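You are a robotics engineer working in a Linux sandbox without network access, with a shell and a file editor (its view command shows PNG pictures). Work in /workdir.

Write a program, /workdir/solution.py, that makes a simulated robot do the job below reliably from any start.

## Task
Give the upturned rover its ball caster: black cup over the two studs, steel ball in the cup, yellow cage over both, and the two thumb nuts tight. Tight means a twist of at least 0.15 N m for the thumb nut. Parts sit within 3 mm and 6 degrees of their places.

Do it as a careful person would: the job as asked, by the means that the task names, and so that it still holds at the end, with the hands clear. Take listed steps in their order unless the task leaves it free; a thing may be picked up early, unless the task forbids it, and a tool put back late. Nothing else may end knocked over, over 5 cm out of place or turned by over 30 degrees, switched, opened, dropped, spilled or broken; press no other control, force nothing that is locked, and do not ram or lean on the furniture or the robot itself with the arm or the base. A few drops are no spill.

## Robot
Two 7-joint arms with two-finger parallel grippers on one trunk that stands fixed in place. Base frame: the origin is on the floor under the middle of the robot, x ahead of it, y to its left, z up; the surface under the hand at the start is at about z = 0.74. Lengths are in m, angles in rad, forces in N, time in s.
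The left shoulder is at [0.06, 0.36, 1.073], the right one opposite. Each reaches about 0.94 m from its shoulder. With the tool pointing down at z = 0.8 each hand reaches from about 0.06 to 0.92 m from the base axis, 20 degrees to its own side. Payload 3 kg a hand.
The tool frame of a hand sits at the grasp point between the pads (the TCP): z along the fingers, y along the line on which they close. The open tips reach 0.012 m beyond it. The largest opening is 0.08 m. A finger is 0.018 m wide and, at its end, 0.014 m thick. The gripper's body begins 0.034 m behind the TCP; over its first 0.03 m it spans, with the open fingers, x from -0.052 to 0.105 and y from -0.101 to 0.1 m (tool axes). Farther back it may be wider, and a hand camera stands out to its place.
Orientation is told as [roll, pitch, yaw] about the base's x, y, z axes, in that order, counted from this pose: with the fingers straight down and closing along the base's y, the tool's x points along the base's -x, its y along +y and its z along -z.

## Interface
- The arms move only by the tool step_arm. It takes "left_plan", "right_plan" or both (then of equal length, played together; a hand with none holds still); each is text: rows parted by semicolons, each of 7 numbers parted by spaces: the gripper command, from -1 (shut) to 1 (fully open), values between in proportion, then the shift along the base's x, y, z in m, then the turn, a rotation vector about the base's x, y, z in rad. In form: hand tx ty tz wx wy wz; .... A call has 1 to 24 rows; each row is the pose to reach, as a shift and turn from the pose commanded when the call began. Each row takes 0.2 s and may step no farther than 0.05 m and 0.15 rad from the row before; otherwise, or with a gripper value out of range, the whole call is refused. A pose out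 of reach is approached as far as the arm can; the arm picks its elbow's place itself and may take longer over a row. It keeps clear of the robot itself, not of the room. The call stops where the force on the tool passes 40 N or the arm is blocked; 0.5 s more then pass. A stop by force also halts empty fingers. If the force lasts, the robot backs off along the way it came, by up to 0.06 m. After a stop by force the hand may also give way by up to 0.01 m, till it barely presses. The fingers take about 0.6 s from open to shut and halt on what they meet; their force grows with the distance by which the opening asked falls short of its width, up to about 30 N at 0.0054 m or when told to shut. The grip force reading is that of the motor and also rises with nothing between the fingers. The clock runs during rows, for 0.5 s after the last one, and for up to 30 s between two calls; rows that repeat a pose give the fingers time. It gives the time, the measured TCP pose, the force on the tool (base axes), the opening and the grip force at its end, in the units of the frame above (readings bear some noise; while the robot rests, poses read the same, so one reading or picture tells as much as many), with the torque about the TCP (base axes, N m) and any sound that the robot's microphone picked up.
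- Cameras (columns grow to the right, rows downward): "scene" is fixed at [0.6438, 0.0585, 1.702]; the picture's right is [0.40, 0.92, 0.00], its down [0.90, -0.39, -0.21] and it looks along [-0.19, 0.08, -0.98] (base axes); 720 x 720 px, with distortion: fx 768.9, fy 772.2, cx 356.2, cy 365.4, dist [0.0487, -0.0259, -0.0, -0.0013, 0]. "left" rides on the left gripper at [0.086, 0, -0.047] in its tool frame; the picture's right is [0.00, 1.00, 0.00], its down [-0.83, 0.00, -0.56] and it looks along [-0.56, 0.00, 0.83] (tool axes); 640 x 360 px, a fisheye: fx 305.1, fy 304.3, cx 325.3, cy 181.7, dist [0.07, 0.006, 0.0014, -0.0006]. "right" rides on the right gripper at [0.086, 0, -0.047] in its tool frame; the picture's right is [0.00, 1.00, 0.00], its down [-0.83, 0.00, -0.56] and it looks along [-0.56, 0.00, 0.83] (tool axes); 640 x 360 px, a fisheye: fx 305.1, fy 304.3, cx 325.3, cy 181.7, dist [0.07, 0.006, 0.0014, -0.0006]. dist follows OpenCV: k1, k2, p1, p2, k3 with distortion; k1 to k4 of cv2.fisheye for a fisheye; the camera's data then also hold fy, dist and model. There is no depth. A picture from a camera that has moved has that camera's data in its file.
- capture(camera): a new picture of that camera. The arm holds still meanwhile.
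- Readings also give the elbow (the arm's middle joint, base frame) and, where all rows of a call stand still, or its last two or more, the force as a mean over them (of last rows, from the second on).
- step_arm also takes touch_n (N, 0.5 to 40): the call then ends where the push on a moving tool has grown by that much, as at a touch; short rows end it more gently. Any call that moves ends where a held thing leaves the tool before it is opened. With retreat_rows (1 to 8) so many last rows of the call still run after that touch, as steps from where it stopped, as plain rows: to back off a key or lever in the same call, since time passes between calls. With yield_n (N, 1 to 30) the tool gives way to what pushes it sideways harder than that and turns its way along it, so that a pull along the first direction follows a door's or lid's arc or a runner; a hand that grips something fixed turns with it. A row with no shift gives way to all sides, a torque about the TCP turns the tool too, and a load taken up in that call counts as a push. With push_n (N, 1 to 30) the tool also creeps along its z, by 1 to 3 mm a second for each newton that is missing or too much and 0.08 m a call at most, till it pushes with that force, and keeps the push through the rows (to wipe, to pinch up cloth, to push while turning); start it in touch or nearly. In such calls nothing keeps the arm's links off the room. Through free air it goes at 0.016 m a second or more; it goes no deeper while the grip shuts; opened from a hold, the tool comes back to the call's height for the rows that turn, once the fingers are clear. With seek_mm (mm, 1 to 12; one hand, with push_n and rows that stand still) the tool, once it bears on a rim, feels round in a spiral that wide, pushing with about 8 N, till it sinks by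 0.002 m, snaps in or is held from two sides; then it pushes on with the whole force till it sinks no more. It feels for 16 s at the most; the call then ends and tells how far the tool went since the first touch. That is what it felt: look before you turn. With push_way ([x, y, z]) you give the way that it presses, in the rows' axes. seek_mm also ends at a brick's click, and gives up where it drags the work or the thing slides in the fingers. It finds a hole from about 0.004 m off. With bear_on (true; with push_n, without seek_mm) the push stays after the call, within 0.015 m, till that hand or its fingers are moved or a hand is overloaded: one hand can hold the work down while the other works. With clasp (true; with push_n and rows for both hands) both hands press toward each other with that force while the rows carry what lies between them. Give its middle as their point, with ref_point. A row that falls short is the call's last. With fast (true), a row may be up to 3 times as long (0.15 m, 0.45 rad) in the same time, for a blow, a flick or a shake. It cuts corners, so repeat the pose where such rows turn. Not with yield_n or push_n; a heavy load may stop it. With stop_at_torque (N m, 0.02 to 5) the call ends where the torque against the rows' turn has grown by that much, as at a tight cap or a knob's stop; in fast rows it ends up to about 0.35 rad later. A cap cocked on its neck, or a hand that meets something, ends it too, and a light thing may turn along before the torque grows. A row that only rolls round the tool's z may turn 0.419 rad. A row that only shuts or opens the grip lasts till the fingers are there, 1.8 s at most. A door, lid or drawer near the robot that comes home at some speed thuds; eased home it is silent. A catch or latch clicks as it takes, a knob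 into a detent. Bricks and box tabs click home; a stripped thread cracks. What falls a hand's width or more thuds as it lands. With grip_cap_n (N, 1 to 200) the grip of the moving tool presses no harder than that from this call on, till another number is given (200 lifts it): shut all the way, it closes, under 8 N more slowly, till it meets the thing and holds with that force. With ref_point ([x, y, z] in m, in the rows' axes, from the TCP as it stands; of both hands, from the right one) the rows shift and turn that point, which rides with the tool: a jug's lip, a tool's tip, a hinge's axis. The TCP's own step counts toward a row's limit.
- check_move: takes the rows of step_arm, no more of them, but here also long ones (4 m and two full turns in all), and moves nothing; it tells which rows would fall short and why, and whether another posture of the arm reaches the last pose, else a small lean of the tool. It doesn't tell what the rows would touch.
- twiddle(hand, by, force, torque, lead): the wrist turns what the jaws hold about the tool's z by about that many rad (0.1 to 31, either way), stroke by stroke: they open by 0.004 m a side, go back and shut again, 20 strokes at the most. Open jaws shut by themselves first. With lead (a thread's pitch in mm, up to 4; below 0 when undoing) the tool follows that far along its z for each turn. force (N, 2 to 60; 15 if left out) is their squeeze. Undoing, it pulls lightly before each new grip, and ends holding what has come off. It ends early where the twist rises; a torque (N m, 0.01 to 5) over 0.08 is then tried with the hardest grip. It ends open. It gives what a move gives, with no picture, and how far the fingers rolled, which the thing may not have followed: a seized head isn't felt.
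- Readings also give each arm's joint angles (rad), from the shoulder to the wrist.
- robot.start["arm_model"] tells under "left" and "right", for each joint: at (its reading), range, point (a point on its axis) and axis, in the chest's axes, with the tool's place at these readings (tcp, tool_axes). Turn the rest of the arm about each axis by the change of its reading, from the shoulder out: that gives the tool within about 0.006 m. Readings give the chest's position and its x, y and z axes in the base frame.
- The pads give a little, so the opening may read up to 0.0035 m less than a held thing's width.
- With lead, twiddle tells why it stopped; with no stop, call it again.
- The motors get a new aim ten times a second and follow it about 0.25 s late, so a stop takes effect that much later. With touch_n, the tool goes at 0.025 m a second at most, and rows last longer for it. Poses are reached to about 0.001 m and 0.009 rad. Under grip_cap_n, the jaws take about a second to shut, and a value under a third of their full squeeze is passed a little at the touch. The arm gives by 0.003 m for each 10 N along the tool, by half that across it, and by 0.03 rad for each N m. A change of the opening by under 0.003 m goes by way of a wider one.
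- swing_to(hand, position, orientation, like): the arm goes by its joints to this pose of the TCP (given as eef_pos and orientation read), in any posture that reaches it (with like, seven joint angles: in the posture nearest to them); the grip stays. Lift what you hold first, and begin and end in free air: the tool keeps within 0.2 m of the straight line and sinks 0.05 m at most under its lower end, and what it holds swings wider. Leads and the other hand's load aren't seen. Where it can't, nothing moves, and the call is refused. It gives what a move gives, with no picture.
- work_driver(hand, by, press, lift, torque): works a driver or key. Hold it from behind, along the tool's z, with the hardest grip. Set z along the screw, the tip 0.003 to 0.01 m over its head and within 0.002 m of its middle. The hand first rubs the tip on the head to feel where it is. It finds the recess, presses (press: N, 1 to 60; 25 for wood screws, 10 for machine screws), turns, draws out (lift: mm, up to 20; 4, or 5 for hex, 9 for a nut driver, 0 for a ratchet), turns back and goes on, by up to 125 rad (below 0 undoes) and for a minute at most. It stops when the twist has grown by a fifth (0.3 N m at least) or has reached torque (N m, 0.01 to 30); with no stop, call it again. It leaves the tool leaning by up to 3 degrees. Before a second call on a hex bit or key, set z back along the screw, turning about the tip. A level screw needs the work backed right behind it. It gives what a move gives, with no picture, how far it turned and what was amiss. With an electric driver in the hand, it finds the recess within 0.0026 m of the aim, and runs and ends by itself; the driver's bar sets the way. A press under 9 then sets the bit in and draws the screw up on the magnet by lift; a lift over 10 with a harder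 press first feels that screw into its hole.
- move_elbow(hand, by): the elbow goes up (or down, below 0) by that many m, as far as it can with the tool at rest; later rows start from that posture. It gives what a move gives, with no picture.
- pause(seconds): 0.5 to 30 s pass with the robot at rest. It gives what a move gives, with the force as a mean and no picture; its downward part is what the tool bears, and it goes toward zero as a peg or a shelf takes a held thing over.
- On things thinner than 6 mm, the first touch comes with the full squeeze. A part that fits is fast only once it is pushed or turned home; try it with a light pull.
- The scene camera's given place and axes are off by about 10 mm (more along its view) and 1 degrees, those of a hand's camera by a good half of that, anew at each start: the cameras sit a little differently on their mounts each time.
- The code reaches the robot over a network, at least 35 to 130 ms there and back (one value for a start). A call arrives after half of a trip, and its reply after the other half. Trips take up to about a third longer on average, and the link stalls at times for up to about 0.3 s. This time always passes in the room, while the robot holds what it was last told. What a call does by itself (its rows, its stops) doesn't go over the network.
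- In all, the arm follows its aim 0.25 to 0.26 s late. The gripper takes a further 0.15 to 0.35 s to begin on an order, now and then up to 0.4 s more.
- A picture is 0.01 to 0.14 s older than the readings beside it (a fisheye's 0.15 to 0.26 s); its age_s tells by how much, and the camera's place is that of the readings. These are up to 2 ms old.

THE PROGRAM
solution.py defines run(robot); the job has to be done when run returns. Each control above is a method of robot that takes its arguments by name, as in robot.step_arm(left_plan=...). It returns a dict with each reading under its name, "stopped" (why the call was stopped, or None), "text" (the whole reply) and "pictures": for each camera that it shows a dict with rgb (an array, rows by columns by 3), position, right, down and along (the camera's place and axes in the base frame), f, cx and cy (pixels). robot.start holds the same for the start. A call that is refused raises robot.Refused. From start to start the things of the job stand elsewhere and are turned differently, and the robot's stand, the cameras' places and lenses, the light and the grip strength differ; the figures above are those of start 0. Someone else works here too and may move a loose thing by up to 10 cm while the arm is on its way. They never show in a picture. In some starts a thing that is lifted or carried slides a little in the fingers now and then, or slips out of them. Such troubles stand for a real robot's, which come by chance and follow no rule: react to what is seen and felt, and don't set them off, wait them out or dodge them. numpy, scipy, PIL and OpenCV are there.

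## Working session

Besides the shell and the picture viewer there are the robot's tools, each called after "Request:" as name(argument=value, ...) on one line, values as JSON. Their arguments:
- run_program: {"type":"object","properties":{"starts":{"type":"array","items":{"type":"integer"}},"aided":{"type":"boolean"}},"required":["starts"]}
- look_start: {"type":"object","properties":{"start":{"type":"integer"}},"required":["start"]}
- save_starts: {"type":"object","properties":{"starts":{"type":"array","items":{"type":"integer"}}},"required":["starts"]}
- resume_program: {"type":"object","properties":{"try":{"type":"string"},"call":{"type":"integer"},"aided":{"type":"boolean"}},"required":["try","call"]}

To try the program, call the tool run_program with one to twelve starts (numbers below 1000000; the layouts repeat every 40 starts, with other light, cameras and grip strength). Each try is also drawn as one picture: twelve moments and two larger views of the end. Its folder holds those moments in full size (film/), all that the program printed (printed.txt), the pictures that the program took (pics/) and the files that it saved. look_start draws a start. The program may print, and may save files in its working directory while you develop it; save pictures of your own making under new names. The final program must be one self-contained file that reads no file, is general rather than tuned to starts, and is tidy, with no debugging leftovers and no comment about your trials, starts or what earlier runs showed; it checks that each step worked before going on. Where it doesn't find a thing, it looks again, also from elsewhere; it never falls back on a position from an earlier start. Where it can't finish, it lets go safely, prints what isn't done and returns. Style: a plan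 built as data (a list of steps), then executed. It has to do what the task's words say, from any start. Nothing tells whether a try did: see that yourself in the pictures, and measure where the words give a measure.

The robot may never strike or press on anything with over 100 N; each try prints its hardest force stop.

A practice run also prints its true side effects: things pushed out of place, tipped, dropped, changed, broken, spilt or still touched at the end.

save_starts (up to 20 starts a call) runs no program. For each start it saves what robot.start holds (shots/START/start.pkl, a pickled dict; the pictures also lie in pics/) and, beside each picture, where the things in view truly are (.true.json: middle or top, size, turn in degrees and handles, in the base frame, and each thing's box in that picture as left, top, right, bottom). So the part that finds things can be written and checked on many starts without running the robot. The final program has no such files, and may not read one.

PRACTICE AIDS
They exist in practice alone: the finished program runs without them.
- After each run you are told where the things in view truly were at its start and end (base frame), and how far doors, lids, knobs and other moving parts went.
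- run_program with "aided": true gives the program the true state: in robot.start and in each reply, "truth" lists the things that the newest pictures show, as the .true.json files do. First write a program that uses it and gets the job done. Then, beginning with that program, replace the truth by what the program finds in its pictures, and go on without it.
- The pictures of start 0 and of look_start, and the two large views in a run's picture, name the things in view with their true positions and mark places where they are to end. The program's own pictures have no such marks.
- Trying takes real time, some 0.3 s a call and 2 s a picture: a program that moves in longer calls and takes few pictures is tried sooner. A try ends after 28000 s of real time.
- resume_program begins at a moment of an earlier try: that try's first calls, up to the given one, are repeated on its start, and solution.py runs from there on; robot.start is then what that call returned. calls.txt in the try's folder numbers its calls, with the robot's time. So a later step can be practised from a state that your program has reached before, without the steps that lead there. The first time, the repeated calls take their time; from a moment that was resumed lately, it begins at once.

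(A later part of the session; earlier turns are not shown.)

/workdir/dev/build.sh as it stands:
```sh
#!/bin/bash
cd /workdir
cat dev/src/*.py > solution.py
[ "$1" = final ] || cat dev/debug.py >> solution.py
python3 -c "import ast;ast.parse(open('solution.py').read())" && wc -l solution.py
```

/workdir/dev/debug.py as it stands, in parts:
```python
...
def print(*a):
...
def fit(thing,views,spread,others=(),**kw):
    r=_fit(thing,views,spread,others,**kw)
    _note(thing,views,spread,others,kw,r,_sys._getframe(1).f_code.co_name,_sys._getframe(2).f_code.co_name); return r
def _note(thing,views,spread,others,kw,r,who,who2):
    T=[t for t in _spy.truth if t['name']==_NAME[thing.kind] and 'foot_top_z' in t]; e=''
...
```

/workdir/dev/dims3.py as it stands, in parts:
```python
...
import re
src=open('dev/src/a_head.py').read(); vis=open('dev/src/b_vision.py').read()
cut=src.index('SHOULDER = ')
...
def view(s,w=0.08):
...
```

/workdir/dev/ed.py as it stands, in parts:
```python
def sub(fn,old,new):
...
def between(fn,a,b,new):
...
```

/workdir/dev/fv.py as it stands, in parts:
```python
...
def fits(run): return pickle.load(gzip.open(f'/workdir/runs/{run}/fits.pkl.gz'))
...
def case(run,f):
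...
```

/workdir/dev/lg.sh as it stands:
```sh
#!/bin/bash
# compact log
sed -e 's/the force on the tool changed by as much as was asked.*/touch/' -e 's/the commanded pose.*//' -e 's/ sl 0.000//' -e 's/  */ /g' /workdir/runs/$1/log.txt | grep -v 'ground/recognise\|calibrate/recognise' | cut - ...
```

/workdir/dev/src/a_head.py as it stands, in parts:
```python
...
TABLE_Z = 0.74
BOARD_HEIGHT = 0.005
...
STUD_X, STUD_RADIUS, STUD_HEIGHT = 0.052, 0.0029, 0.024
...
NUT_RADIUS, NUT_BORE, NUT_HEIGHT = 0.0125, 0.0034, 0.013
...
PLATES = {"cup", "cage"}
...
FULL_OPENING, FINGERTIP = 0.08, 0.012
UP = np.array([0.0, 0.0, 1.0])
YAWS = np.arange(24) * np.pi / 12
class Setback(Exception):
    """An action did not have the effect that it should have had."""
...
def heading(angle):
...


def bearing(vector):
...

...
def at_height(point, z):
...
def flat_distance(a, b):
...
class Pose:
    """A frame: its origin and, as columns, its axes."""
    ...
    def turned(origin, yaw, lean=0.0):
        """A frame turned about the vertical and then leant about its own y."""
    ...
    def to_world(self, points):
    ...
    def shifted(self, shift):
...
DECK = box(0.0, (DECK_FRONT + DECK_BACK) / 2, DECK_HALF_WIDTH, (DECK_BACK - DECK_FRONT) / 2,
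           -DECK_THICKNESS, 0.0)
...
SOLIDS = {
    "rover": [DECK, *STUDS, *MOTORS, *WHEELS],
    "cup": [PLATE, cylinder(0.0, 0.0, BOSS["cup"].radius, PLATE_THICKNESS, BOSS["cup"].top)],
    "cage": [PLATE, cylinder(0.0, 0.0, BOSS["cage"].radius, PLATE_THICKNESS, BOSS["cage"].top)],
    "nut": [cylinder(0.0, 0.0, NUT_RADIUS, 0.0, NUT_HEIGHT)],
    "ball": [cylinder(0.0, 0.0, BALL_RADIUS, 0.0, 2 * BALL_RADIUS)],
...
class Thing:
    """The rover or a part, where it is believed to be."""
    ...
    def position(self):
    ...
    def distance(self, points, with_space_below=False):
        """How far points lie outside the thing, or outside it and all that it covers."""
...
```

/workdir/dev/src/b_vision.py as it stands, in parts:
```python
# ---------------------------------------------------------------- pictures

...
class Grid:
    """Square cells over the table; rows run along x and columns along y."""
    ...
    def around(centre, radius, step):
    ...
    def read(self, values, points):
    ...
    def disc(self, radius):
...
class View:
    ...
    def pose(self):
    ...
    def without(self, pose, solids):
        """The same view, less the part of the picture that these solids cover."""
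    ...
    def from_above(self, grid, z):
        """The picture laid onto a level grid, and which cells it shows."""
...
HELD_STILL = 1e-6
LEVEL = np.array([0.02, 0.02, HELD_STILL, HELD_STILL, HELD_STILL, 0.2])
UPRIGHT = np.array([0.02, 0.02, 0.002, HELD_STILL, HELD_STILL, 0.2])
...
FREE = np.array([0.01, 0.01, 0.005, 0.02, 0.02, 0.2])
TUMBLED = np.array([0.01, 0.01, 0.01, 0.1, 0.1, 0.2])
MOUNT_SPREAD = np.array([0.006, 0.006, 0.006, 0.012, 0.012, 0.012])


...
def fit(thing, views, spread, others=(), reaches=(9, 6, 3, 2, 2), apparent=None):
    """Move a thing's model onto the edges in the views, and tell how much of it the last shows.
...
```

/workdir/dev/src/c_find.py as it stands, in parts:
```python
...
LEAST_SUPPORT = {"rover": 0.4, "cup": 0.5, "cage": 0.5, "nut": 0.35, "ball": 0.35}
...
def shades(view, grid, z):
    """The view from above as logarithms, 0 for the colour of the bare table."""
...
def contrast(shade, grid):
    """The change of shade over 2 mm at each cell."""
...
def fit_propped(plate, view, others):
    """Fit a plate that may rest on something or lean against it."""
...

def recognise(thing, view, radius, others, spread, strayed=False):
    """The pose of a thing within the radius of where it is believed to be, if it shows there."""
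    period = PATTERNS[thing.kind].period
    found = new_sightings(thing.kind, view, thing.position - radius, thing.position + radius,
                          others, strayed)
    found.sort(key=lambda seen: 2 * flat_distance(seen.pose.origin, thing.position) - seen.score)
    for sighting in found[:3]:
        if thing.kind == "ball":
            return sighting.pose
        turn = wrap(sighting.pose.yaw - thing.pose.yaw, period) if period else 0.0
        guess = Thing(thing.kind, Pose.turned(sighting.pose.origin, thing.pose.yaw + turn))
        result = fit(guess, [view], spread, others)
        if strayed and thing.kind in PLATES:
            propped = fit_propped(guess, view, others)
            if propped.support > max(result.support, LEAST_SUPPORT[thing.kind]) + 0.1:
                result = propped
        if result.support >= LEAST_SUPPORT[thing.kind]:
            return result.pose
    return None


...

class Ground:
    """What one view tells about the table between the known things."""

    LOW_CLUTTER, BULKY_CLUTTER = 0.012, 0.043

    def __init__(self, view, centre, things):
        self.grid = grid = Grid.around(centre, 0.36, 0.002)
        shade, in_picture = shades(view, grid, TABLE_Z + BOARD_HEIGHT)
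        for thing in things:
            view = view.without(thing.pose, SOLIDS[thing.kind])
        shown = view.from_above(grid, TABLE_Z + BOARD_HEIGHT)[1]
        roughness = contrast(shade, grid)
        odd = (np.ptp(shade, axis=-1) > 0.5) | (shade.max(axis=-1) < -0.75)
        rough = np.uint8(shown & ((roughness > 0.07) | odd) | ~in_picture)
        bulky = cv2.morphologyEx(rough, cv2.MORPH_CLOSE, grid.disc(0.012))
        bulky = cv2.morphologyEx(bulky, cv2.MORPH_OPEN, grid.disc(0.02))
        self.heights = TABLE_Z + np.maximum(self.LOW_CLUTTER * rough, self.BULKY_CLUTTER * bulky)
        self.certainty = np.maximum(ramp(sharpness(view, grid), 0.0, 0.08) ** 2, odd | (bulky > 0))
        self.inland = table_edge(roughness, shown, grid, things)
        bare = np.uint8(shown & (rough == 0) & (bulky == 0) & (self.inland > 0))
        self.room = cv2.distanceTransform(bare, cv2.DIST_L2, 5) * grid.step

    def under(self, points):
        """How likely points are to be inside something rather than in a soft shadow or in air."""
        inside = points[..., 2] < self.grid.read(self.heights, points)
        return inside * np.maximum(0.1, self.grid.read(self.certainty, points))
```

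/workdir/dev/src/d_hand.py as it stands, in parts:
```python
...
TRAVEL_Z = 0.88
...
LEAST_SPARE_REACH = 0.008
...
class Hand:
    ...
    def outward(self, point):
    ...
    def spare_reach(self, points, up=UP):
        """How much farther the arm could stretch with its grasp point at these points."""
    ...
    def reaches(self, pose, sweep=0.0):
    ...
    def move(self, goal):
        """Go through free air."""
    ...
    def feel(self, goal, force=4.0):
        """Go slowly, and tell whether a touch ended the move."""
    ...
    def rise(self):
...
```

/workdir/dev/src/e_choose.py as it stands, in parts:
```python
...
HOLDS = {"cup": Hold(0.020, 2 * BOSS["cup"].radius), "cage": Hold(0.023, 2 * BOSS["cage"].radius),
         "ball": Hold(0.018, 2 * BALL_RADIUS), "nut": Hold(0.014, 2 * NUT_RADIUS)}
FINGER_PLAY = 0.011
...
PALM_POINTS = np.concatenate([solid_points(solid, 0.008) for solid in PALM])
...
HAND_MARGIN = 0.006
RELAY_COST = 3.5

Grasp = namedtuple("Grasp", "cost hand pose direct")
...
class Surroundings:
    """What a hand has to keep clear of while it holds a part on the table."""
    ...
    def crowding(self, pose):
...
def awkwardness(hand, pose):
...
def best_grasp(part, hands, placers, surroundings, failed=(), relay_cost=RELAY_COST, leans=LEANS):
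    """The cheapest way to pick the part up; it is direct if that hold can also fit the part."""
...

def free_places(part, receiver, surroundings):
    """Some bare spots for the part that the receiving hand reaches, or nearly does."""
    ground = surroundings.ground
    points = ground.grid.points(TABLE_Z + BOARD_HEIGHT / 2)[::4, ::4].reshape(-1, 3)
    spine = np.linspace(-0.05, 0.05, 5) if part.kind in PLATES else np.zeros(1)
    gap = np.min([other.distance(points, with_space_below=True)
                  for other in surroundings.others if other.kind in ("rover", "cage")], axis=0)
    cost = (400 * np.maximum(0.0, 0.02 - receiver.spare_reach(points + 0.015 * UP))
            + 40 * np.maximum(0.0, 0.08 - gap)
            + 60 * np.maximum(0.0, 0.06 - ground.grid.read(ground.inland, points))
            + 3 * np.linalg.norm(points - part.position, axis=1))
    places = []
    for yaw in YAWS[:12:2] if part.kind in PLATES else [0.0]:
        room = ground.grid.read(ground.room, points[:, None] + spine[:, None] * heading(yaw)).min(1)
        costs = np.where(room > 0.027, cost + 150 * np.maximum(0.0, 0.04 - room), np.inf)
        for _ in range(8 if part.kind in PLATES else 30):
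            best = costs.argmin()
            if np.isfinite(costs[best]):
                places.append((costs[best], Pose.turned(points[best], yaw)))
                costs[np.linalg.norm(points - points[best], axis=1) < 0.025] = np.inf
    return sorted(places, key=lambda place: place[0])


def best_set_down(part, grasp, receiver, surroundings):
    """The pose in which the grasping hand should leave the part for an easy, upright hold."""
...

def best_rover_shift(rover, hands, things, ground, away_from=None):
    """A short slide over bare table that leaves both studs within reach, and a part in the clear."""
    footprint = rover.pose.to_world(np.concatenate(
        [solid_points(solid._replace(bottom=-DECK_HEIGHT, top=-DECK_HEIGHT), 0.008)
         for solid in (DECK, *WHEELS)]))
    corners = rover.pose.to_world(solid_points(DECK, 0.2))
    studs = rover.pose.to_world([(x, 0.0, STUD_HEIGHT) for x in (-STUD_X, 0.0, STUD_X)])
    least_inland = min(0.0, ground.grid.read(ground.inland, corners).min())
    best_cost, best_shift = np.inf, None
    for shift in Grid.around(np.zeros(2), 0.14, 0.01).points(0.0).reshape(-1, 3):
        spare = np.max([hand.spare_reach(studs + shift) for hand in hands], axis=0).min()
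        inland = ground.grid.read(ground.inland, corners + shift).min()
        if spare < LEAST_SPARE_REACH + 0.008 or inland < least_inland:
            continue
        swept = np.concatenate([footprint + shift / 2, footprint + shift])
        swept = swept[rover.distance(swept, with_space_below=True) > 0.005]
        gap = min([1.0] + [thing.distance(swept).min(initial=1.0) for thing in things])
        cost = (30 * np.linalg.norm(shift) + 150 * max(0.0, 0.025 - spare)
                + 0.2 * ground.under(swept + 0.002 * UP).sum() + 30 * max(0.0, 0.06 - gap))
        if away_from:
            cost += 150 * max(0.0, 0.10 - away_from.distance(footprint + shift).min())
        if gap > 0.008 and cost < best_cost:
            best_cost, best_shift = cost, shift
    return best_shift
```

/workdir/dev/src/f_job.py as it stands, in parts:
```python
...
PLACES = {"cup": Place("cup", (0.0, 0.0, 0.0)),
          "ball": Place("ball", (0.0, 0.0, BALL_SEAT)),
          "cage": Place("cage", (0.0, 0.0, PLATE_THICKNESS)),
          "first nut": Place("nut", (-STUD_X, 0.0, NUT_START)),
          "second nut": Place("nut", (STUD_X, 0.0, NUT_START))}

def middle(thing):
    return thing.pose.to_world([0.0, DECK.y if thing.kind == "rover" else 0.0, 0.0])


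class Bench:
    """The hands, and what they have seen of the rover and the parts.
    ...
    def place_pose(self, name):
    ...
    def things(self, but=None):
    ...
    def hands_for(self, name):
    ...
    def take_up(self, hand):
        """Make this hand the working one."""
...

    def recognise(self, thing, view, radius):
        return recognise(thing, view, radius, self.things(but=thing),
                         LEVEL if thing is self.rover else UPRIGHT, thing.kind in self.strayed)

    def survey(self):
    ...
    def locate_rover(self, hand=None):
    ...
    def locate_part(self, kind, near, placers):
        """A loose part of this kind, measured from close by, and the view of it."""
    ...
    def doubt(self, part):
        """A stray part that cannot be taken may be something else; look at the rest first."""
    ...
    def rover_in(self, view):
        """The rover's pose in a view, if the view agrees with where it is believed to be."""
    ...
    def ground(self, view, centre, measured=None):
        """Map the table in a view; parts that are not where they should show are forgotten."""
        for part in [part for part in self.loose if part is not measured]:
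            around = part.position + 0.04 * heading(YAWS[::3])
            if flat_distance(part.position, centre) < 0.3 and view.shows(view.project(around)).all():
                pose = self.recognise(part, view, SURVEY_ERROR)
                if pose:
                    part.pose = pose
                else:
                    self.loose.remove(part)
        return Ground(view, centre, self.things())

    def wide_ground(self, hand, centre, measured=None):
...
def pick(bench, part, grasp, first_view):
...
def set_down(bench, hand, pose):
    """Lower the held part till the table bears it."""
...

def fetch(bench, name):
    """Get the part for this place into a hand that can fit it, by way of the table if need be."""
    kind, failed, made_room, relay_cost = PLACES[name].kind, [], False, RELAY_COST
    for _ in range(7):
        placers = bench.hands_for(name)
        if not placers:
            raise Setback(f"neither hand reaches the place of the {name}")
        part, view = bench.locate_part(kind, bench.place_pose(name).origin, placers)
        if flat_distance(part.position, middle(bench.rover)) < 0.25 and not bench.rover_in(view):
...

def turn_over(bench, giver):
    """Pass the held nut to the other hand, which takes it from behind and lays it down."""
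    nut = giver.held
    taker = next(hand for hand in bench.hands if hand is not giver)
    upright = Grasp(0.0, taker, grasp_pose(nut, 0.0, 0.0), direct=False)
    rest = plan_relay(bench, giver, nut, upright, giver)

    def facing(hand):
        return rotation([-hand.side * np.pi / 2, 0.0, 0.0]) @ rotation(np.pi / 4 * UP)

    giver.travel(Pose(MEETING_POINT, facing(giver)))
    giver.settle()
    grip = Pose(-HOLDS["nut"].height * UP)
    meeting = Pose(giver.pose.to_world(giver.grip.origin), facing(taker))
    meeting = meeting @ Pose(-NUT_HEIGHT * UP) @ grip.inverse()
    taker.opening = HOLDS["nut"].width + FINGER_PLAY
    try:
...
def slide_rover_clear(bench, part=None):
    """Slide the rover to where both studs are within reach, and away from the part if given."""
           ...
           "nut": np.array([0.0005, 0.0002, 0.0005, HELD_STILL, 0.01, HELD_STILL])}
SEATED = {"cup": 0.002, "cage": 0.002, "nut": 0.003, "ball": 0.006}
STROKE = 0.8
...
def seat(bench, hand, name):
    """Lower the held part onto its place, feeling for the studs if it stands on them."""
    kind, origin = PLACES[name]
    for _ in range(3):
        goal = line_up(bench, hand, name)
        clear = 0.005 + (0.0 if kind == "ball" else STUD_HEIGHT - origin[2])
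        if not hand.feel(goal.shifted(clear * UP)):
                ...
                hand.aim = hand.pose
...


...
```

View /workdir/dev/m1.png

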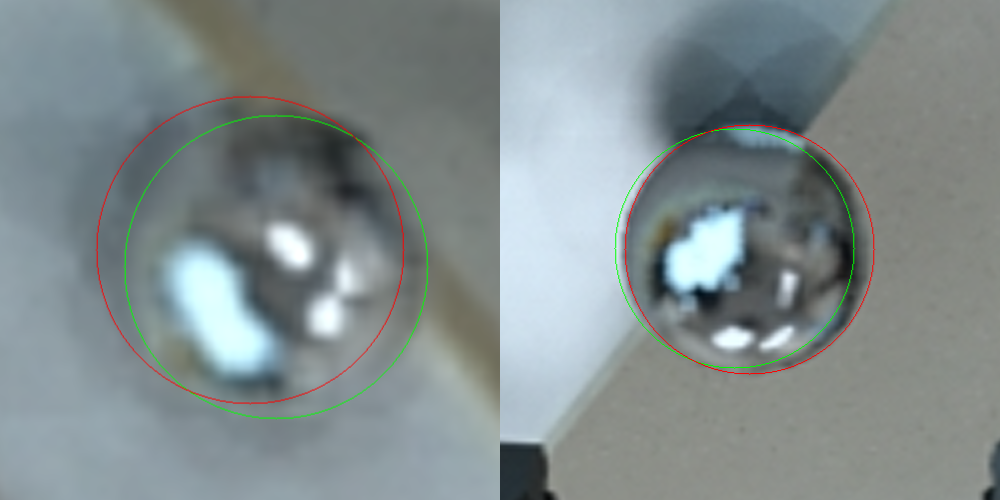

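```bash
cd /workdir/dev && cp -r src src_bak_020 && cat ed.py preset.sh && python3 - <<'E'
from ed import *
sub(B,'''TUMBLED = np.array([0.01, 0.01, 0.01, 0.1, 0.1, 0.2])
''','''TUMBLED = np.array([0.01, 0.01, 0.01, 0.1, 0.1, 0.2])
ON_RIM = np.array([0.002, 0.01, 0.01, 0.3, HELD_STILL, HELD_STILL])
''')
sub(C,'''def recognise(thing, view''','''def fit_on_rim(nut, view, others):
    """Fit a nut that stands on its rim; the face toward the camera counts as its top."""
    centre = nut.position + NUT_RADIUS * UP
    toward = bearing(view.pose.origin - centre)
    guesses = [Pose.turned(centre, toward + turn, np.pi / 2) @ Pose(-NUT_HEIGHT / 2 * UP)
               for turn in np.linspace(-1.4, 1.4, 8)]
    return max((fit(Thing("nut", guess), [view], ON_RIM, others) for guess in guesses),
               key=lambda result: result.support)


def recognise(thing, view''')
sub(C,'''        if strayed and thing.kind in PLATES:
            propped = fit_propped(guess, view, others)
            if propped.support > max(result.support, LEAST_SUPPORT[thing.kind]) + 0.1:
                result = propped
''','''        if strayed:
            tilted = (fit_propped if thing.kind in PLATES else fit_on_rim)(guess, view, others)
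            if tilted.support > max(result.support, LEAST_SUPPORT[thing.kind]) + 0.1:
                result = tilted
''')
between(C,'''class Ground:''','''        roughness = contrast(shade, grid)
        odd''','''class Ground:
    """What one view tells about the table between the known things.

    The spot of a part that is about to be lifted counts as bare.
    """

    LOW_CLUTTER, BULKY_CLUTTER = 0.012, 0.043

    def __init__(self, view, centre, things, lifted=None):
        self.grid = grid = Grid.around(centre, 0.36, 0.002)
        shade, in_picture = shades(view, grid, TABLE_Z + BOARD_HEIGHT)
        shown, vacated = in_picture, np.zeros_like(in_picture)
        for thing in things:
            beside = view.without(thing.pose, SOLIDS[thing.kind])
            shown_beside = beside.from_above(grid, TABLE_Z + BOARD_HEIGHT)[1]
            shown = shown & shown_beside
            if thing is lifted:
                vacated = cv2.dilate(np.uint8(in_picture & ~shown_beside), grid.disc(0.006)) > 0
''')
sub(C,'''np.uint8(shown & (rough == 0) & (bulky == 0) & (self.inland > 0))''','''np.uint8((shown & (rough == 0) | vacated) & (bulky == 0) & (self.inland > 0))''')
sub(F,'''return Ground(view, centre, self.things())''','''return Ground(view, centre, self.things(), measured)''')
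E
sed -n '/^class Ground/,/def under/p' src/c_find.py
```

```text
def sub(fn,old,new):
    s=open('/workdir/dev/src/'+fn).read()
    assert s.count(old)==1,(fn,old,s.count(old))
    open('/workdir/dev/src/'+fn,'w').write(s.replace(old,new))
def between(fn,a,b,new):
    s=open('/workdir/dev/src/'+fn).read()
    i=s.index(a); j=s.index(b,i)
    open('/workdir/dev/src/'+fn,'w').write(s[:i]+new+s[j:])
A,B,C,D,E,F='a_head.py','b_vision.py','c_find.py','d_hand.py','e_choose.py','f_job.py'
#!/bin/bash
# debug build that starts with some parts fitted / strayed: preset.sh "'cup','ball'" "'nut'" [steps]
cd /workdir; dev/build.sh
cat >> solution.py <<Y

_init=Bench.__init__
def _preset(s,robot):
    _init(s,robot); s.fitted=[$1]; s.strayed={k:np.array([.65,0,.8]) for k in [$2]}
Bench.__init__=_preset
_mp=make_plan
def make_plan():
    p=_mp(); only=[${3}]
    return [p[i] for i in only] if only else p
Y
class Ground:
    """What one view tells about the table between the known things.

    The spot of a part that is about to be lifted counts as bare.
    """

    LOW_CLUTTER, BULKY_CLUTTER = 0.012, 0.043

    def __init__(self, view, centre, things, lifted=None):
        self.grid = grid = Grid.around(centre, 0.36, 0.002)
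        shade, in_picture = shades(view, grid, TABLE_Z + BOARD_HEIGHT)
        shown, vacated = in_picture, np.zeros_like(in_picture)
        for thing in things:
            beside = view.without(thing.pose, SOLIDS[thing.kind])
            shown_beside = beside.from_above(grid, TABLE_Z + BOARD_HEIGHT)[1]
            shown = shown & shown_beside
            if thing is lifted:
                vacated = cv2.dilate(np.uint8(in_picture & ~shown_beside), grid.disc(0.006)) > 0
        roughness = contrast(shade, grid)
        odd = (np.ptp(shade, axis=-1) > 0.5) | (shade.max(axis=-1) < -0.75)
        rough = np.uint8(shown & ((roughness > 0.07) | odd) | ~in_picture)
        bulky = cv2.morphologyEx(rough, cv2.MORPH_CLOSE, grid.disc(0.012))
        bulky = cv2.morphologyEx(bulky, cv2.MORPH_OPEN, grid.disc(0.02))
        self.heights = TABLE_Z + np.maximum(self.LOW_CLUTTER * rough, self.BULKY_CLUTTER * bulky)
        self.certainty = np.maximum(ramp(sharpness(view, grid), 0.0, 0.08) ** 2, odd | (bulky > 0))
        self.inland = table_edge(roughness, shown, grid, things)
        bare = np.uint8((shown & (rough == 0) | vacated) & (bulky == 0) & (self.inland > 0))
        self.room = cv2.distanceTransform(bare, cv2.DIST_L2, 5) * grid.step

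    def under(self, points):
```

```bash
cd /workdir/dev && python3 - <<'E'
from ed import *
between(C,'''        shown, vacated = in_picture''','''        roughness = contrast(shade, grid)
        odd''','''        shown, vacated, taken = in_picture.copy(), False, False
        for thing in things:
            rest = view.without(thing.pose, SOLIDS[thing.kind])
            hidden = in_picture & ~rest.from_above(grid, TABLE_Z + BOARD_HEIGHT)[1]
            shown &= ~hidden
            if thing is lifted:
                vacated = cv2.dilate(np.uint8(hidden), grid.disc(0.006)) > 0
            else:
                taken |= thing.distance(grid.points(TABLE_Z), with_space_below=True) < 0.01
''')
sub(C,'''        bare = np.uint8((shown & (rough == 0) | vacated) & (bulky == 0) & (self.inland > 0))
        self.room = cv2.distanceTransform(bare, cv2.DIST_L2, 5) * grid.step
''','''        bare = (shown & (rough == 0) | vacated) & (bulky == 0) & (self.inland > 0)
        self.room = cv2.distanceTransform(np.uint8(bare & ~taken), cv2.DIST_L2, 5) * grid.step
''')
sub(C,'''shown, vacated, taken = in_picture.copy(), False, False''','''shown, vacated, taken = in_picture.copy(), False, np.zeros_like(in_picture)''')
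sub(E,'''RELAY_COST = 3.5
''','''RELAY_COST, DECK_COST = 3.5, 6.0
''')
between(E,'''def free_places''','''    for yaw in YAWS[:12:2]''','''def free_places(part, receiver, surroundings):
    """Some bare spots that bring the part within the receiving hand's reach, or nearer to it."""
    ground = surroundings.ground
    points = ground.grid.points(TABLE_Z + BOARD_HEIGHT / 2)[::4, ::4].reshape(-1, 3)
    spine = np.linspace(-0.05, 0.05, 5) if part.kind in PLATES else np.zeros(1)
    gap = np.min([other.distance(points, with_space_below=True)
                  for other in surroundings.others if other.kind in ("rover", "cage")], axis=0)
    spare = receiver.spare_reach(points + 0.015 * UP)
    cost = (400 * np.maximum(0.0, 0.02 - spare) + 40 * np.maximum(0.0, 0.08 - gap)
            + 60 * np.maximum(0.0, 0.06 - ground.grid.read(ground.inland, points))
            + 3 * np.linalg.norm(points - part.position, axis=1))
    cost[spare < min(LEAST_SPARE_REACH, receiver.spare_reach(part.position) + 0.03)] = np.inf
    places = [(DECK_COST, Pose(middle(other), other.pose.axes)) for other in surroundings.others
              if other.kind == "rover" and part.kind != "ball"]
''')
sub(E,'''def best_rover_shift''','''def best_tipping(nut, hands, surroundings):
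    """A hand and its way from round a nut on its rim, along the nut's axis and slightly up."""
    centre = nut.pose.to_world(NUT_HEIGHT / 2 * UP)
    ground, options = surroundings.ground, []
    for way in (nut.pose.axes[:, 2], -nut.pose.axes[:, 2]):
        room = ground.grid.read(ground.room, centre + 0.02 * way)
        for turn in (np.pi / 2, -np.pi / 2):
            start = Pose.turned(centre + (FINGERTIP + 0.003) * UP, bearing(way) + turn)
            end = start.shifted(0.028 * way + 0.008 * UP)
            cost = surroundings.crowding(start) + surroundings.crowding(end) - 300 * min(room, 0.02)
            options += [(cost + awkwardness(hand, start), hand, start, end)
                        for hand in hands if hand.reaches(start) and hand.reaches(end)]
    if not options:
        raise Setback("the nut stands on its rim out of reach")
    return min(options, key=lambda option: option[0])[1:]


def best_rover_shift''')
sub(F,'''def middle(thing):
    return thing.pose.to_world([0.0, DECK.y if thing.kind == "rover" else 0.0, 0.0])


''','')
sub(A,'''# ---------------------------------------------------------------- pictures''','''def middle(thing):
    return thing.pose.to_world([0.0, DECK.y if thing.kind == "rover" else 0.0, 0.0])


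# ---------------------------------------------------------------- pictures''') if '- pictures' in open('src/a_head.py').read() else sub(B,'''# ---------------------------------------------------------------- pictures''','''def middle(thing):
    return thing.pose.to_world([0.0, DECK.y if thing.kind == "rover" else 0.0, 0.0])


# ---------------------------------------------------------------- pictures''')
sub(F,'''    def recognise(self, thing, view, radius):
        return recognise(thing, view, radius, self.things(but=thing),
                         LEVEL if thing is self.rover else UPRIGHT, thing.kind in self.strayed)
''','''    def on_deck(self, part):
        return part is not self.rover and part.position[2] > self.rover.position[2] - 0.01

    def recognise(self, thing, view, radius):
        return recognise(thing, view, radius, self.things(but=thing),
                         LEVEL if thing is self.rover else UPRIGHT,
                         thing.kind in self.strayed or self.on_deck(thing))
''')
between(F,'''def fetch(bench, name):''','''def turn_over''','''def tip_over(bench, nut, surroundings):
    """Lay down a nut that stands on its rim, by a push with the inside of a finger."""
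    hand, start, end = best_tipping(nut, bench.hands, surroundings)
    bench.take_up(hand)
    hand.rise()
    hand.opening = HOLDS["nut"].width + FINGER_PLAY
    hand.move(Pose(at_height(start.origin, TRAVEL_Z), start.axes))
    if hand.feel(start) or hand.feel(end):
        raise Setback("the hand touched something beside the nut on its rim")
    hand.rise()


def fetch(bench, name):
    """Get the part for this place into a hand that can fit it, by way of the table if need be."""
    kind, pickers, failed = PLACES[name].kind, list(bench.hands), []
    made_room, relay_cost = False, RELAY_COST
    for _ in range(7):
        placers = bench.hands_for(name)
        if not placers:
            raise Setback(f"neither hand reaches the place of the {name}")
        part, view = bench.locate_part(kind, bench.place_pose(name).origin, placers)
        if flat_distance(part.position, middle(bench.rover)) < 0.25 and not bench.rover_in(view):
            bench.locate_rover()
        ground = bench.ground(view, part.position, part)
        surroundings = Surroundings(part, bench.things(), ground, bench.span)
        if kind == "nut" and part.pose.slant > 1.0:
            tip_over(bench, part, surroundings)
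            continue
        grasp = best_grasp(part, pickers, placers, surroundings, failed, relay_cost)
        if grasp is None:
            raise Setback(f"no hand can bring the {kind} to the rover")
        gap = bench.rover.distance(grasp.pose.to_world(PALM_POINTS), with_space_below=True).min()
        if gap < 0.001 and not bench.on_deck(part) and not made_room:
            made_room = True
            slide_rover_clear(bench, part)
            continue
        if not grasp.direct:
            receiver = grasp.hand if grasp.hand in placers else placers[0]
            rest = plan_relay(bench, grasp.hand, part, grasp, receiver)
            if rest is None:
                pickers.remove(grasp.hand)
                continue
        try:
            pick(bench, part, grasp, view)
        except Blocked as blocked:
            print(f"  {blocked}; choosing another grasp")
            failed.append(blocked.pose)
            grasp.hand.rise()
            continue
        except Setback:
            bench.doubt(part)
            raise
        if grasp.direct:
            return grasp.hand
        set_down(bench, grasp.hand, rest)
        failed, relay_cost = [], relay_cost + RELAY_COST
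    raise Setback(f"no hand gets a good hold of the {kind}")


def plan_relay(bench, hand, part, grasp, receiver):
    """Look with a hand for a spot to leave the grasped part, for the receiver to take it up."""
    bench.take_up(hand)
    toward = heading(receiver.outward(part.position))
    lack = max(0.0, 0.08 - receiver.spare_reach(part.position))
    ground = bench.wide_ground(hand, part.position - lack * toward, part)
    surroundings = Surroundings(part, bench.things(), ground, bench.span)
    return best_set_down(part, grasp, receiver, surroundings)


''')
sub(F,'''    rest = plan_relay(bench, giver, nut, upright, giver)
''','''    rest = plan_relay(bench, giver, nut, upright, giver)
    if rest is None:
        raise Setback("there is no free spot to lay the nut down")
''')
sub(F,'''"nut": 0.003, "ball": 0.006}''','''"nut": 0.003, "ball": 0.010}''')
sub(F,'''clear = 0.005 + (0.0 if kind == "ball" else STUD_HEIGHT - origin[2])''','''clear = 0.005 + (SEATED[kind] if kind == "ball" else STUD_HEIGHT - origin[2])''')
E
grep -n "def middle" -B6 -A6 src/*.py | head -30
cat > t20.py <<'E'
from fv import *
run='020_start16'
ims=[]
for f in fits(run):
    if f['kind']=='nut' and f['who']=='recognise':
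        t,views,others=case(run,f)
        a=fit(t,views,UPRIGHT,others); b=fit_on_rim(t,views[0],others)
        T=min(f['truth'],key=lambda q:flat_distance(q['centre'],t.position)) if f['truth'] else None
        print(f['views'][0][0],f"{a.support:.2f} {b.support:.2f}",np.round(1000*(b.pose.to_world(NUT_HEIGHT/2*UP)-T['centre']),1) if T else None,round(np.degrees(bearing(b.pose.axes[:,2]))%180),T and (T['centre'][2],T.get('yaw')))
E
python3 t20.py | head -32
```

```text
src/b_vision.py:1:def middle(thing):
src/b_vision.py-2-    return thing.pose.to_world([0.0, DECK.y if thing.kind == "rover" else 0.0, 0.0])
src/b_vision.py-3-
src/b_vision.py-4-
src/b_vision.py-5-# ---------------------------------------------------------------- pictures
src/b_vision.py-6-
src/b_vision.py-7-class Mount:
054l 0.97 0.71 [-1.4  8.3  6.2] 84 (0.746, -101.0)
058l 0.72 0.55 [-2.5  3.7  8.8] 111 (0.746, 121.0)
058l 0.76 0.62 [-3.   2.8  8.8] 110 (0.746, -101.0)
091r 0.90 0.55 [-1.   2.9  8.3] 8 (0.746, -101.0)
127r 1.00 0.74 [-2.   5.1  5.6] 145 (0.746, -101.0)
183l 0.97 0.80 [-2.4  7.5  6. ] 80 (0.746, 121.0)
183l 1.00 0.72 [-4.1  7.9  7.1] 112 (0.746, -101.0)
186l 0.79 0.78 [-4.   3.2  8.7] 79 (0.746, 121.0)
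219r 0.86 0.51 [-0.9  3.6  8.6] 103 (0.746, -101.0)
260r 0.75 0.47 [-1.2 -1.3  8.4] 19 (0.746, -101.0)
260r 1.00 0.37 [-0.9 -1.   8.8] 164 (0.746, 121.0)
270l 0.90 0.44 [-2.   2.4  9. ] 106 (0.746, 121.0)
308r 0.97 0.51 [-0.6  0.4  8.9] 119 (0.746, 121.0)
352r 0.49 1.00 [-0.   1.1  0.7] 9 (0.752, -80.0)
354r 0.42 0.92 [0.3 0.5 0.7] 9 (0.752, -80.0)
403r 0.43 0.99 [-0.2  1.1  0.8] 10 (0.752, -80.0)
406r 0.38 0.89 [-0.2  0.1  1.2] 9 (0.752, -80.0)
453r 0.46 1.00 [-0.2  1.   1.1] 8 (0.752, -80.0)
455r 0.38 0.92 [0.2 0.4 0.9] 9 (0.752, -80.0)
507r 0.53 1.00 [0.  1.  0.8] 9 (0.752, -80.0)
509r 0.40 0.89 [0.2 0.3 1. ] 9 (0.752, -80.0)
560r 0.45 0.96 [-0.1  1.   0.7] 9 (0.752, -80.0)
562r 0.39 0.88 [0.3 0.4 0.9] 9 (0.752, -80.0)
613r 0.43 0.97 [-0.2  1.2  0.9] 8 (0.752, -80.0)
615r 0.37 0.88 [0.  0.3 1. ] 9 (0.752, -80.0)
```

```bash
cd /workdir/dev && python3 - <<'E'
from ed import *
m='''def middle(thing):
    return thing.pose.to_world([0.0, DECK.y if thing.kind == "rover" else 0.0, 0.0])


'''
sub(B,m,'')
s=open('src/a_head.py').read(); open('src/a_head.py','w').write(s+m)
E
tail -12 src/a_head.py; ./preset.sh "'cup','ball','cage'" "'nut'" "0,4,6"
```

```text
        distances = []
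        for solid in SOLIDS[self.kind]:
            above = z - solid.top
            upright = above if with_space_below else np.maximum(above, solid.bottom - z)
            distances.append(np.maximum(sideways_distance(solid, x, y), upright))
        return np.min(distances, axis=0)


def middle(thing):
    return thing.pose.to_world([0.0, DECK.y if thing.kind == "rover" else 0.0, 0.0])


1992 solution.py
```

Request:
resume_program(try="020_start16", call=211, aided=true)

```text
start 16: the program ran to its end; ended at 671 s after 211 calls; force stops 0; side effects: none; picture: runs/021_start16/film.png
truly, at the start (base frame, m): upturned rover middle [0.632, -0.167, 0.787], turned 100.0 degrees; caster cup middle [0.755, 0.224, 0.752], turned 87.0 degrees; steel ball middle [0.505, 0.207, 0.753], turned -43.0 degrees; caster cage middle [0.651, 0.233, 0.763], turned 4.0 degrees; thumb nut middle [0.588, -0.013, 0.746], turned 121.0 degrees; thumb nut middle [0.652, -0.006, 0.746], turned -101.0 degrees; caster parts board middle [0.64, 0.21, 0.745], turned -90.0 degrees; eject button middle [0.791, 0.521, 1.014], slid to -0.0 (shut 0.0, open 0.002)
truly, at the end (base frame, m): upturned rover middle [0.633, -0.169, 0.787], turned 100.0 degrees; caster cup middle [0.688, -0.158, 0.802], turned 101.0 degrees; steel ball middle [0.688, -0.158, 0.822], turned 30.0 degrees; caster cage middle [0.688, -0.158, 0.814], turned 100.0 degrees; thumb nut middle [0.679, -0.108, 0.814], turned 136.0 degrees; thumb nut middle [0.697, -0.21, 0.814], turned -80.0 degrees
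truly, parts that move: eject button slides from 0 (shut) to 2 (open) mm: -0 at the start, -0 to -0 on the way, -0 at the end
  the nut slipped out
  the second nut does not take the thread; turning it over
The caster is fitted and both nuts are tight.
```

```bash
cd /workdir && dev/lg.sh 021_start16 150 | grep -v "rover \[\|recognise/fit_on_rim" | head -50
```

```text
== #0 t=0
find the rover and the parts
== #18 t=357.3
put the first nut on its stud
 fit recognise/recognise nut ['371r'] sup 0.39 at [ 0.6747 -0.0063 0.7427] yaw 0.000 moved [-3.5 -0.8 0.2] err [-1.3 -0.3 2.7]
 fit fit_on_rim/<genexpr> nut ['371r'] sup 0.66 at [ 0.6825 -0.0058 0.7539] yaw 0.020 sl 1.571 moved [-0.3 4.4 -1.1] err [ 6.5 0.2 13.9]
 fit fit_on_rim/<genexpr> nut ['371r'] sup 0.88 at [ 0.6825 -0.0054 0.7528] yaw 0.123 sl 1.571 moved [-1.7 2.6 -2.2] err [ 6.5 0.6 12.8]
 fit fit_on_rim/<genexpr> nut ['371r'] sup 0.87 at [ 0.6825 -0.0053 0.7527] yaw 0.136 sl 1.571 moved [-2.2 0.1 -2.3] err [ 6.5 0.7 12.7]
 fit fit_on_rim/<genexpr> nut ['371r'] sup 0.87 at [ 0.6826 -0.0053 0.7526] yaw 0.145 sl 1.571 moved [-1.7 -2.3 -2.4] err [ 6.6 0.7 12.6]
 fit fit_on_rim/<genexpr> nut ['371r'] sup 0.88 at [ 0.6826 -0.0053 0.7526] yaw 0.152 sl 1.571 moved [-0.3 -4.5 -2.4] err [ 6.6 0.7 12.6]
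 fit fit_on_rim/<genexpr> nut ['371r'] sup 0.39 at [ 0.6816 -0.0036 0.7545] yaw -2.639 sl 1.571 moved [ 0.9 -4.2 -0.5] err [ 5.6 2.4 14.5]
 fit fit_on_rim/<genexpr> nut ['371r'] sup 0.29 at [0.6715 0.0033 0.7546] yaw 1.681 sl 1.571 moved [-6.7 2.2 -0.4] err [-4.5 9.3 14.6]
 fit fit_on_rim/<genexpr> nut ['371r'] sup 0.28 at [0.6713 0.0032 0.7547] yaw 1.701 sl 1.571 moved [-4.4 2.6 -0.3] err [-4.7 9.2 14.7]
 fit recognise/recognise nut ['371r'] sup 0.31 at [ 0.596 -0.009 0.7429] yaw -0.000 moved [-1.5 -1. 0.4] err [-1. -0. 2.9]
 fit fit_on_rim/<genexpr> nut ['371r'] sup 0.62 at [ 0.6035 -0.0061 0.7538] yaw 0.436 sl 1.571 moved [-0.3 0.6 -1.2] err [ 6.5 2.9 13.8]
 fit fit_on_rim/<genexpr> nut ['371r'] sup 0.64 at [ 0.6035 -0.006 0.7537] yaw 0.439 sl 1.571 moved [ 0.6 -1.7 -1.3] err [ 6.5 3. 13.7]
 fit fit_on_rim/<genexpr> nut ['371r'] sup 0.62 at [ 0.6035 -0.006 0.7538] yaw 0.444 sl 1.571 moved [ 2.6 -3.5 -1.2] err [ 6.5 3. 13.8]
 fit fit_on_rim/<genexpr> nut ['371r'] sup 0.62 at [ 0.6035 -0.006 0.7536] yaw 0.457 sl 1.571 moved [ 4.9 -4.4 -1.4] err [ 6.5 3. 13.6]
 fit fit_on_rim/<genexpr> nut ['371r'] sup 0.35 at [0.5992 0.0028 0.7546] yaw -1.256 sl 1.571 moved [ 3.2 4.4 -0.4] err [ 2.2 11.8 14.6]
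 fit fit_on_rim/<genexpr> nut ['371r'] sup 0.50 at [ 0.5872 -0.0031 0.7546] yaw -0.952 sl 1.571 moved [-6.4 -0.3 -0.4] err [-9.8 5.9 14.6]
 fit fit_on_rim/<genexpr> nut ['371r'] sup 0.25 at [ 0.5898 -0.0082 0.755 ] yaw -0.225 sl 1.571 moved [-2.1 -3.5 0. ] err [-7.2 0.8 15. ]
 fit fit_on_rim/<genexpr> nut ['371r'] sup 1.00 at [ 0.5914 -0.0125 0.7556] yaw 0.464 sl 1.571 moved [ 0.3 -5.4 0.6] err [-5.6 -3.5 15.6]
 fit recognise/recognise nut ['413r'] sup 0.75 at [ 0.6948 -0.0042 0.7423] yaw 0.123 moved [-0.7 -0.5 -0.2] err [-0.2 -1.2 2.3]
 fit fit_on_rim/<genexpr> nut ['413r'] sup 0.32 at [ 0.6984 -0.0096 0.7547] yaw 2.267 sl 1.571 moved [-1.1 -0.8 -0.3] err [ 3.4 -6.6 14.7]
 fit fit_on_rim/<genexpr> nut ['413r'] sup 0.31 at [ 0.7019 -0.0059 0.7544] yaw 2.925 sl 1.571 moved [ 0.7 1. -0.6] err [ 6.9 -2.9 14.4]
 fit fit_on_rim/<genexpr> nut ['413r'] sup 0.37 at [ 0.7017 -0.0034 0.7541] yaw -3.039 sl 1.571 moved [-0.3 1.1 -0.9] err [ 6.7 -0.4 14.1]
 fit fit_on_rim/<genexpr> nut ['413r'] sup 0.53 at [ 0.6984 -0.0028 0.755 ] yaw -2.712 sl 1.571 moved [-3.3 -0.9 -0. ] err [ 3.4 0.2 15. ]
 fit fit_on_rim/<genexpr> nut ['413r'] sup 0.58 at [ 0.698 -0.0019 0.7549] yaw -2.546 sl 1.571 moved [-2.6 -2.3 -0.1] err [ 3. 1.1 14.9]
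 fit fit_on_rim/<genexpr> nut ['413r'] sup 0.42 at [0.6989 0.0014 0.7545] yaw -2.242 sl 1.571 moved [ 0.4 -0.7 -0.5] err [ 3.9 4.4 14.5]
 fit fit_on_rim/<genexpr> nut ['413r'] sup 0.36 at [0.6971 0.0026 0.7545] yaw -1.945 sl 1.571 moved [ 1.1 -0.1 -0.5] err [ 2.1 5.6 14.5]
 fit fit_on_rim/<genexpr> nut ['413r'] sup 0.29 at [0.6932 0.0051 0.7546] yaw -1.466 sl 1.571 moved [-0.3 2.6 -0.4] err [-1.8 8.1 14.6]
 fit recognise/recognise nut ['413r'] sup 0.29 at [ 0.6009 -0.0053 0.7423] yaw 0.464 moved [ 4.2 2.7 -0.2] err [3.9 3.7 2.3]
 fit fit_on_rim/<genexpr> nut ['413r'] sup 0.88 at [ 0.6028 -0.0061 0.7543] yaw 0.471 sl 1.571 moved [ 0.4 -1.3 -0.7] err [ 5.8 2.9 14.3]
 fit fit_on_rim/<genexpr> nut ['413r'] sup 0.88 at [ 0.6028 -0.0061 0.7544] yaw 0.476 sl 1.571 moved [ 2.1 -3.3 -0.6] err [ 5.8 2.9 14.4]
 fit fit_on_rim/<genexpr> nut ['413r'] sup 0.86 at [ 0.6027 -0.006 0.7544] yaw 0.480 sl 1.571 moved [ 4.4 -4.3 -0.6] err [ 5.7 3. 14.4]
 fit fit_on_rim/<genexpr> nut ['413r'] sup 0.43 at [0.5994 0.0031 0.7545] yaw 1.834 sl 1.571 moved [ 3.6 4.7 -0.5] err [ 2.4 12.1 14.5]
 fit fit_on_rim/<genexpr> nut ['413r'] sup 0.44 at [ 0.5867 -0.0034 0.7549] yaw -0.909 sl 1.571 moved [-6.6 -0.9 -0.1] err [-10.3 5.6 14.9]
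 fit fit_on_rim/<genexpr> nut ['413r'] sup 0.22 at [ 0.5877 -0.0107 0.7547] yaw -3.111 sl 1.571 moved [-3.7 -6.5 -0.3] err [-9.3 -1.7 14.7]
 fit fit_on_rim/<genexpr> nut ['413r'] sup 1.00 at [ 0.5915 -0.0121 0.7555] yaw 0.475 sl 1.571 moved [ 1.1 -5.5 0.5] err [-5.5 -3.1 15.5]
 fit fit_on_rim/<genexpr> nut ['413r'] sup 1.00 at [ 0.5915 -0.0121 0.7555] yaw 0.477 sl 1.571 moved [ 1.2 -2.9 0.5] err [-5.5 -3.1 15.5]
 grasp #50 nut right cost 0.7 crowd 0.7 yaw 0.65 lean -0.00 direct True
 fit fetch/pick nut ['413r', '422r'] sup 0.80 at [ 0.6952 -0.0036 0.7405] yaw 0.123 moved [ 0.3 0.6 -1.8] err [ 0.2 -0.6 0.5]
 #58 t=427.9 ['heard: thud']
 the nut slipped out
 fit recognise/recognise nut ['443r'] sup 0.89 at [ 0.709 -0.0093 0.7416] yaw 0.475 moved [ 1.2 0.6 -0.9] err [-1. -0.3 1.6]
 fit fit_on_rim/<genexpr> nut ['443r'] sup 0.52 at [ 0.7094 -0.0141 0.7547] yaw 2.286 sl 1.571 moved [-0.2 2.1 -0.3] err [-0.6 -5.1 14.7]
 fit fit_on_rim/<genexpr> nut ['443r'] sup 0.55 at [ 0.713 -0.012 0.7542] yaw 2.816 sl 1.571 moved [ 1.1 2.9 -0.8] err [ 3. -3. 14.2]
 fit fit_on_rim/<genexpr> nut ['443r'] sup 0.55 at [ 0.7135 -0.0114 0.7538] yaw -0.259 sl 1.571 moved [ 0. 1.5 -1.2] err [ 3.5 -2.4 13.8]
 fit fit_on_rim/<genexpr> nut ['443r'] sup 0.49 at [ 0.7142 -0.0107 0.7534] yaw -0.154 sl 1.571 moved [-0.1 -0.3 -1.6] err [ 4.2 -1.7 13.4]
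 fit fit_on_rim/<genexpr> nut ['443r'] sup 0.43 at [ 0.7132 -0.0066 0.7537] yaw 0.433 sl 1.571 moved [-0.7 1.3 -1.3] err [ 3.2 2.4 13.7]
```

```bash
cd /workdir/dev && python3 - <<'E'
s=open('debug.py').read()
s=s.replace("""    _note(thing,views,spread,others,kw,r,_sys._getframe(1).f_code.co_name,_sys._getframe(2).f_code.co_name); return r
def _note""","""    if not _sys._getframe(1).f_code.co_name.startswith('<') and _sys._getframe(1).f_code.co_name!='best': _note(thing,views,spread,others,kw,r,_sys._getframe(1).f_code.co_name,_sys._getframe(2).f_code.co_name)
    return r
def _wrapfit(name):
    f=globals()[name]
    def g(thing,view,others):
        r=f(thing,view,others); _note(thing,[view],UPRIGHT,others,{},r,name,'tilted'); return r
    globals()[name]=g
_wrapfit('fit_on_rim'); _wrapfit('fit_propped')
def _note""")
open('debug.py','w').write(s)
E
./build.sh
```

```text
1999 solution.py
```

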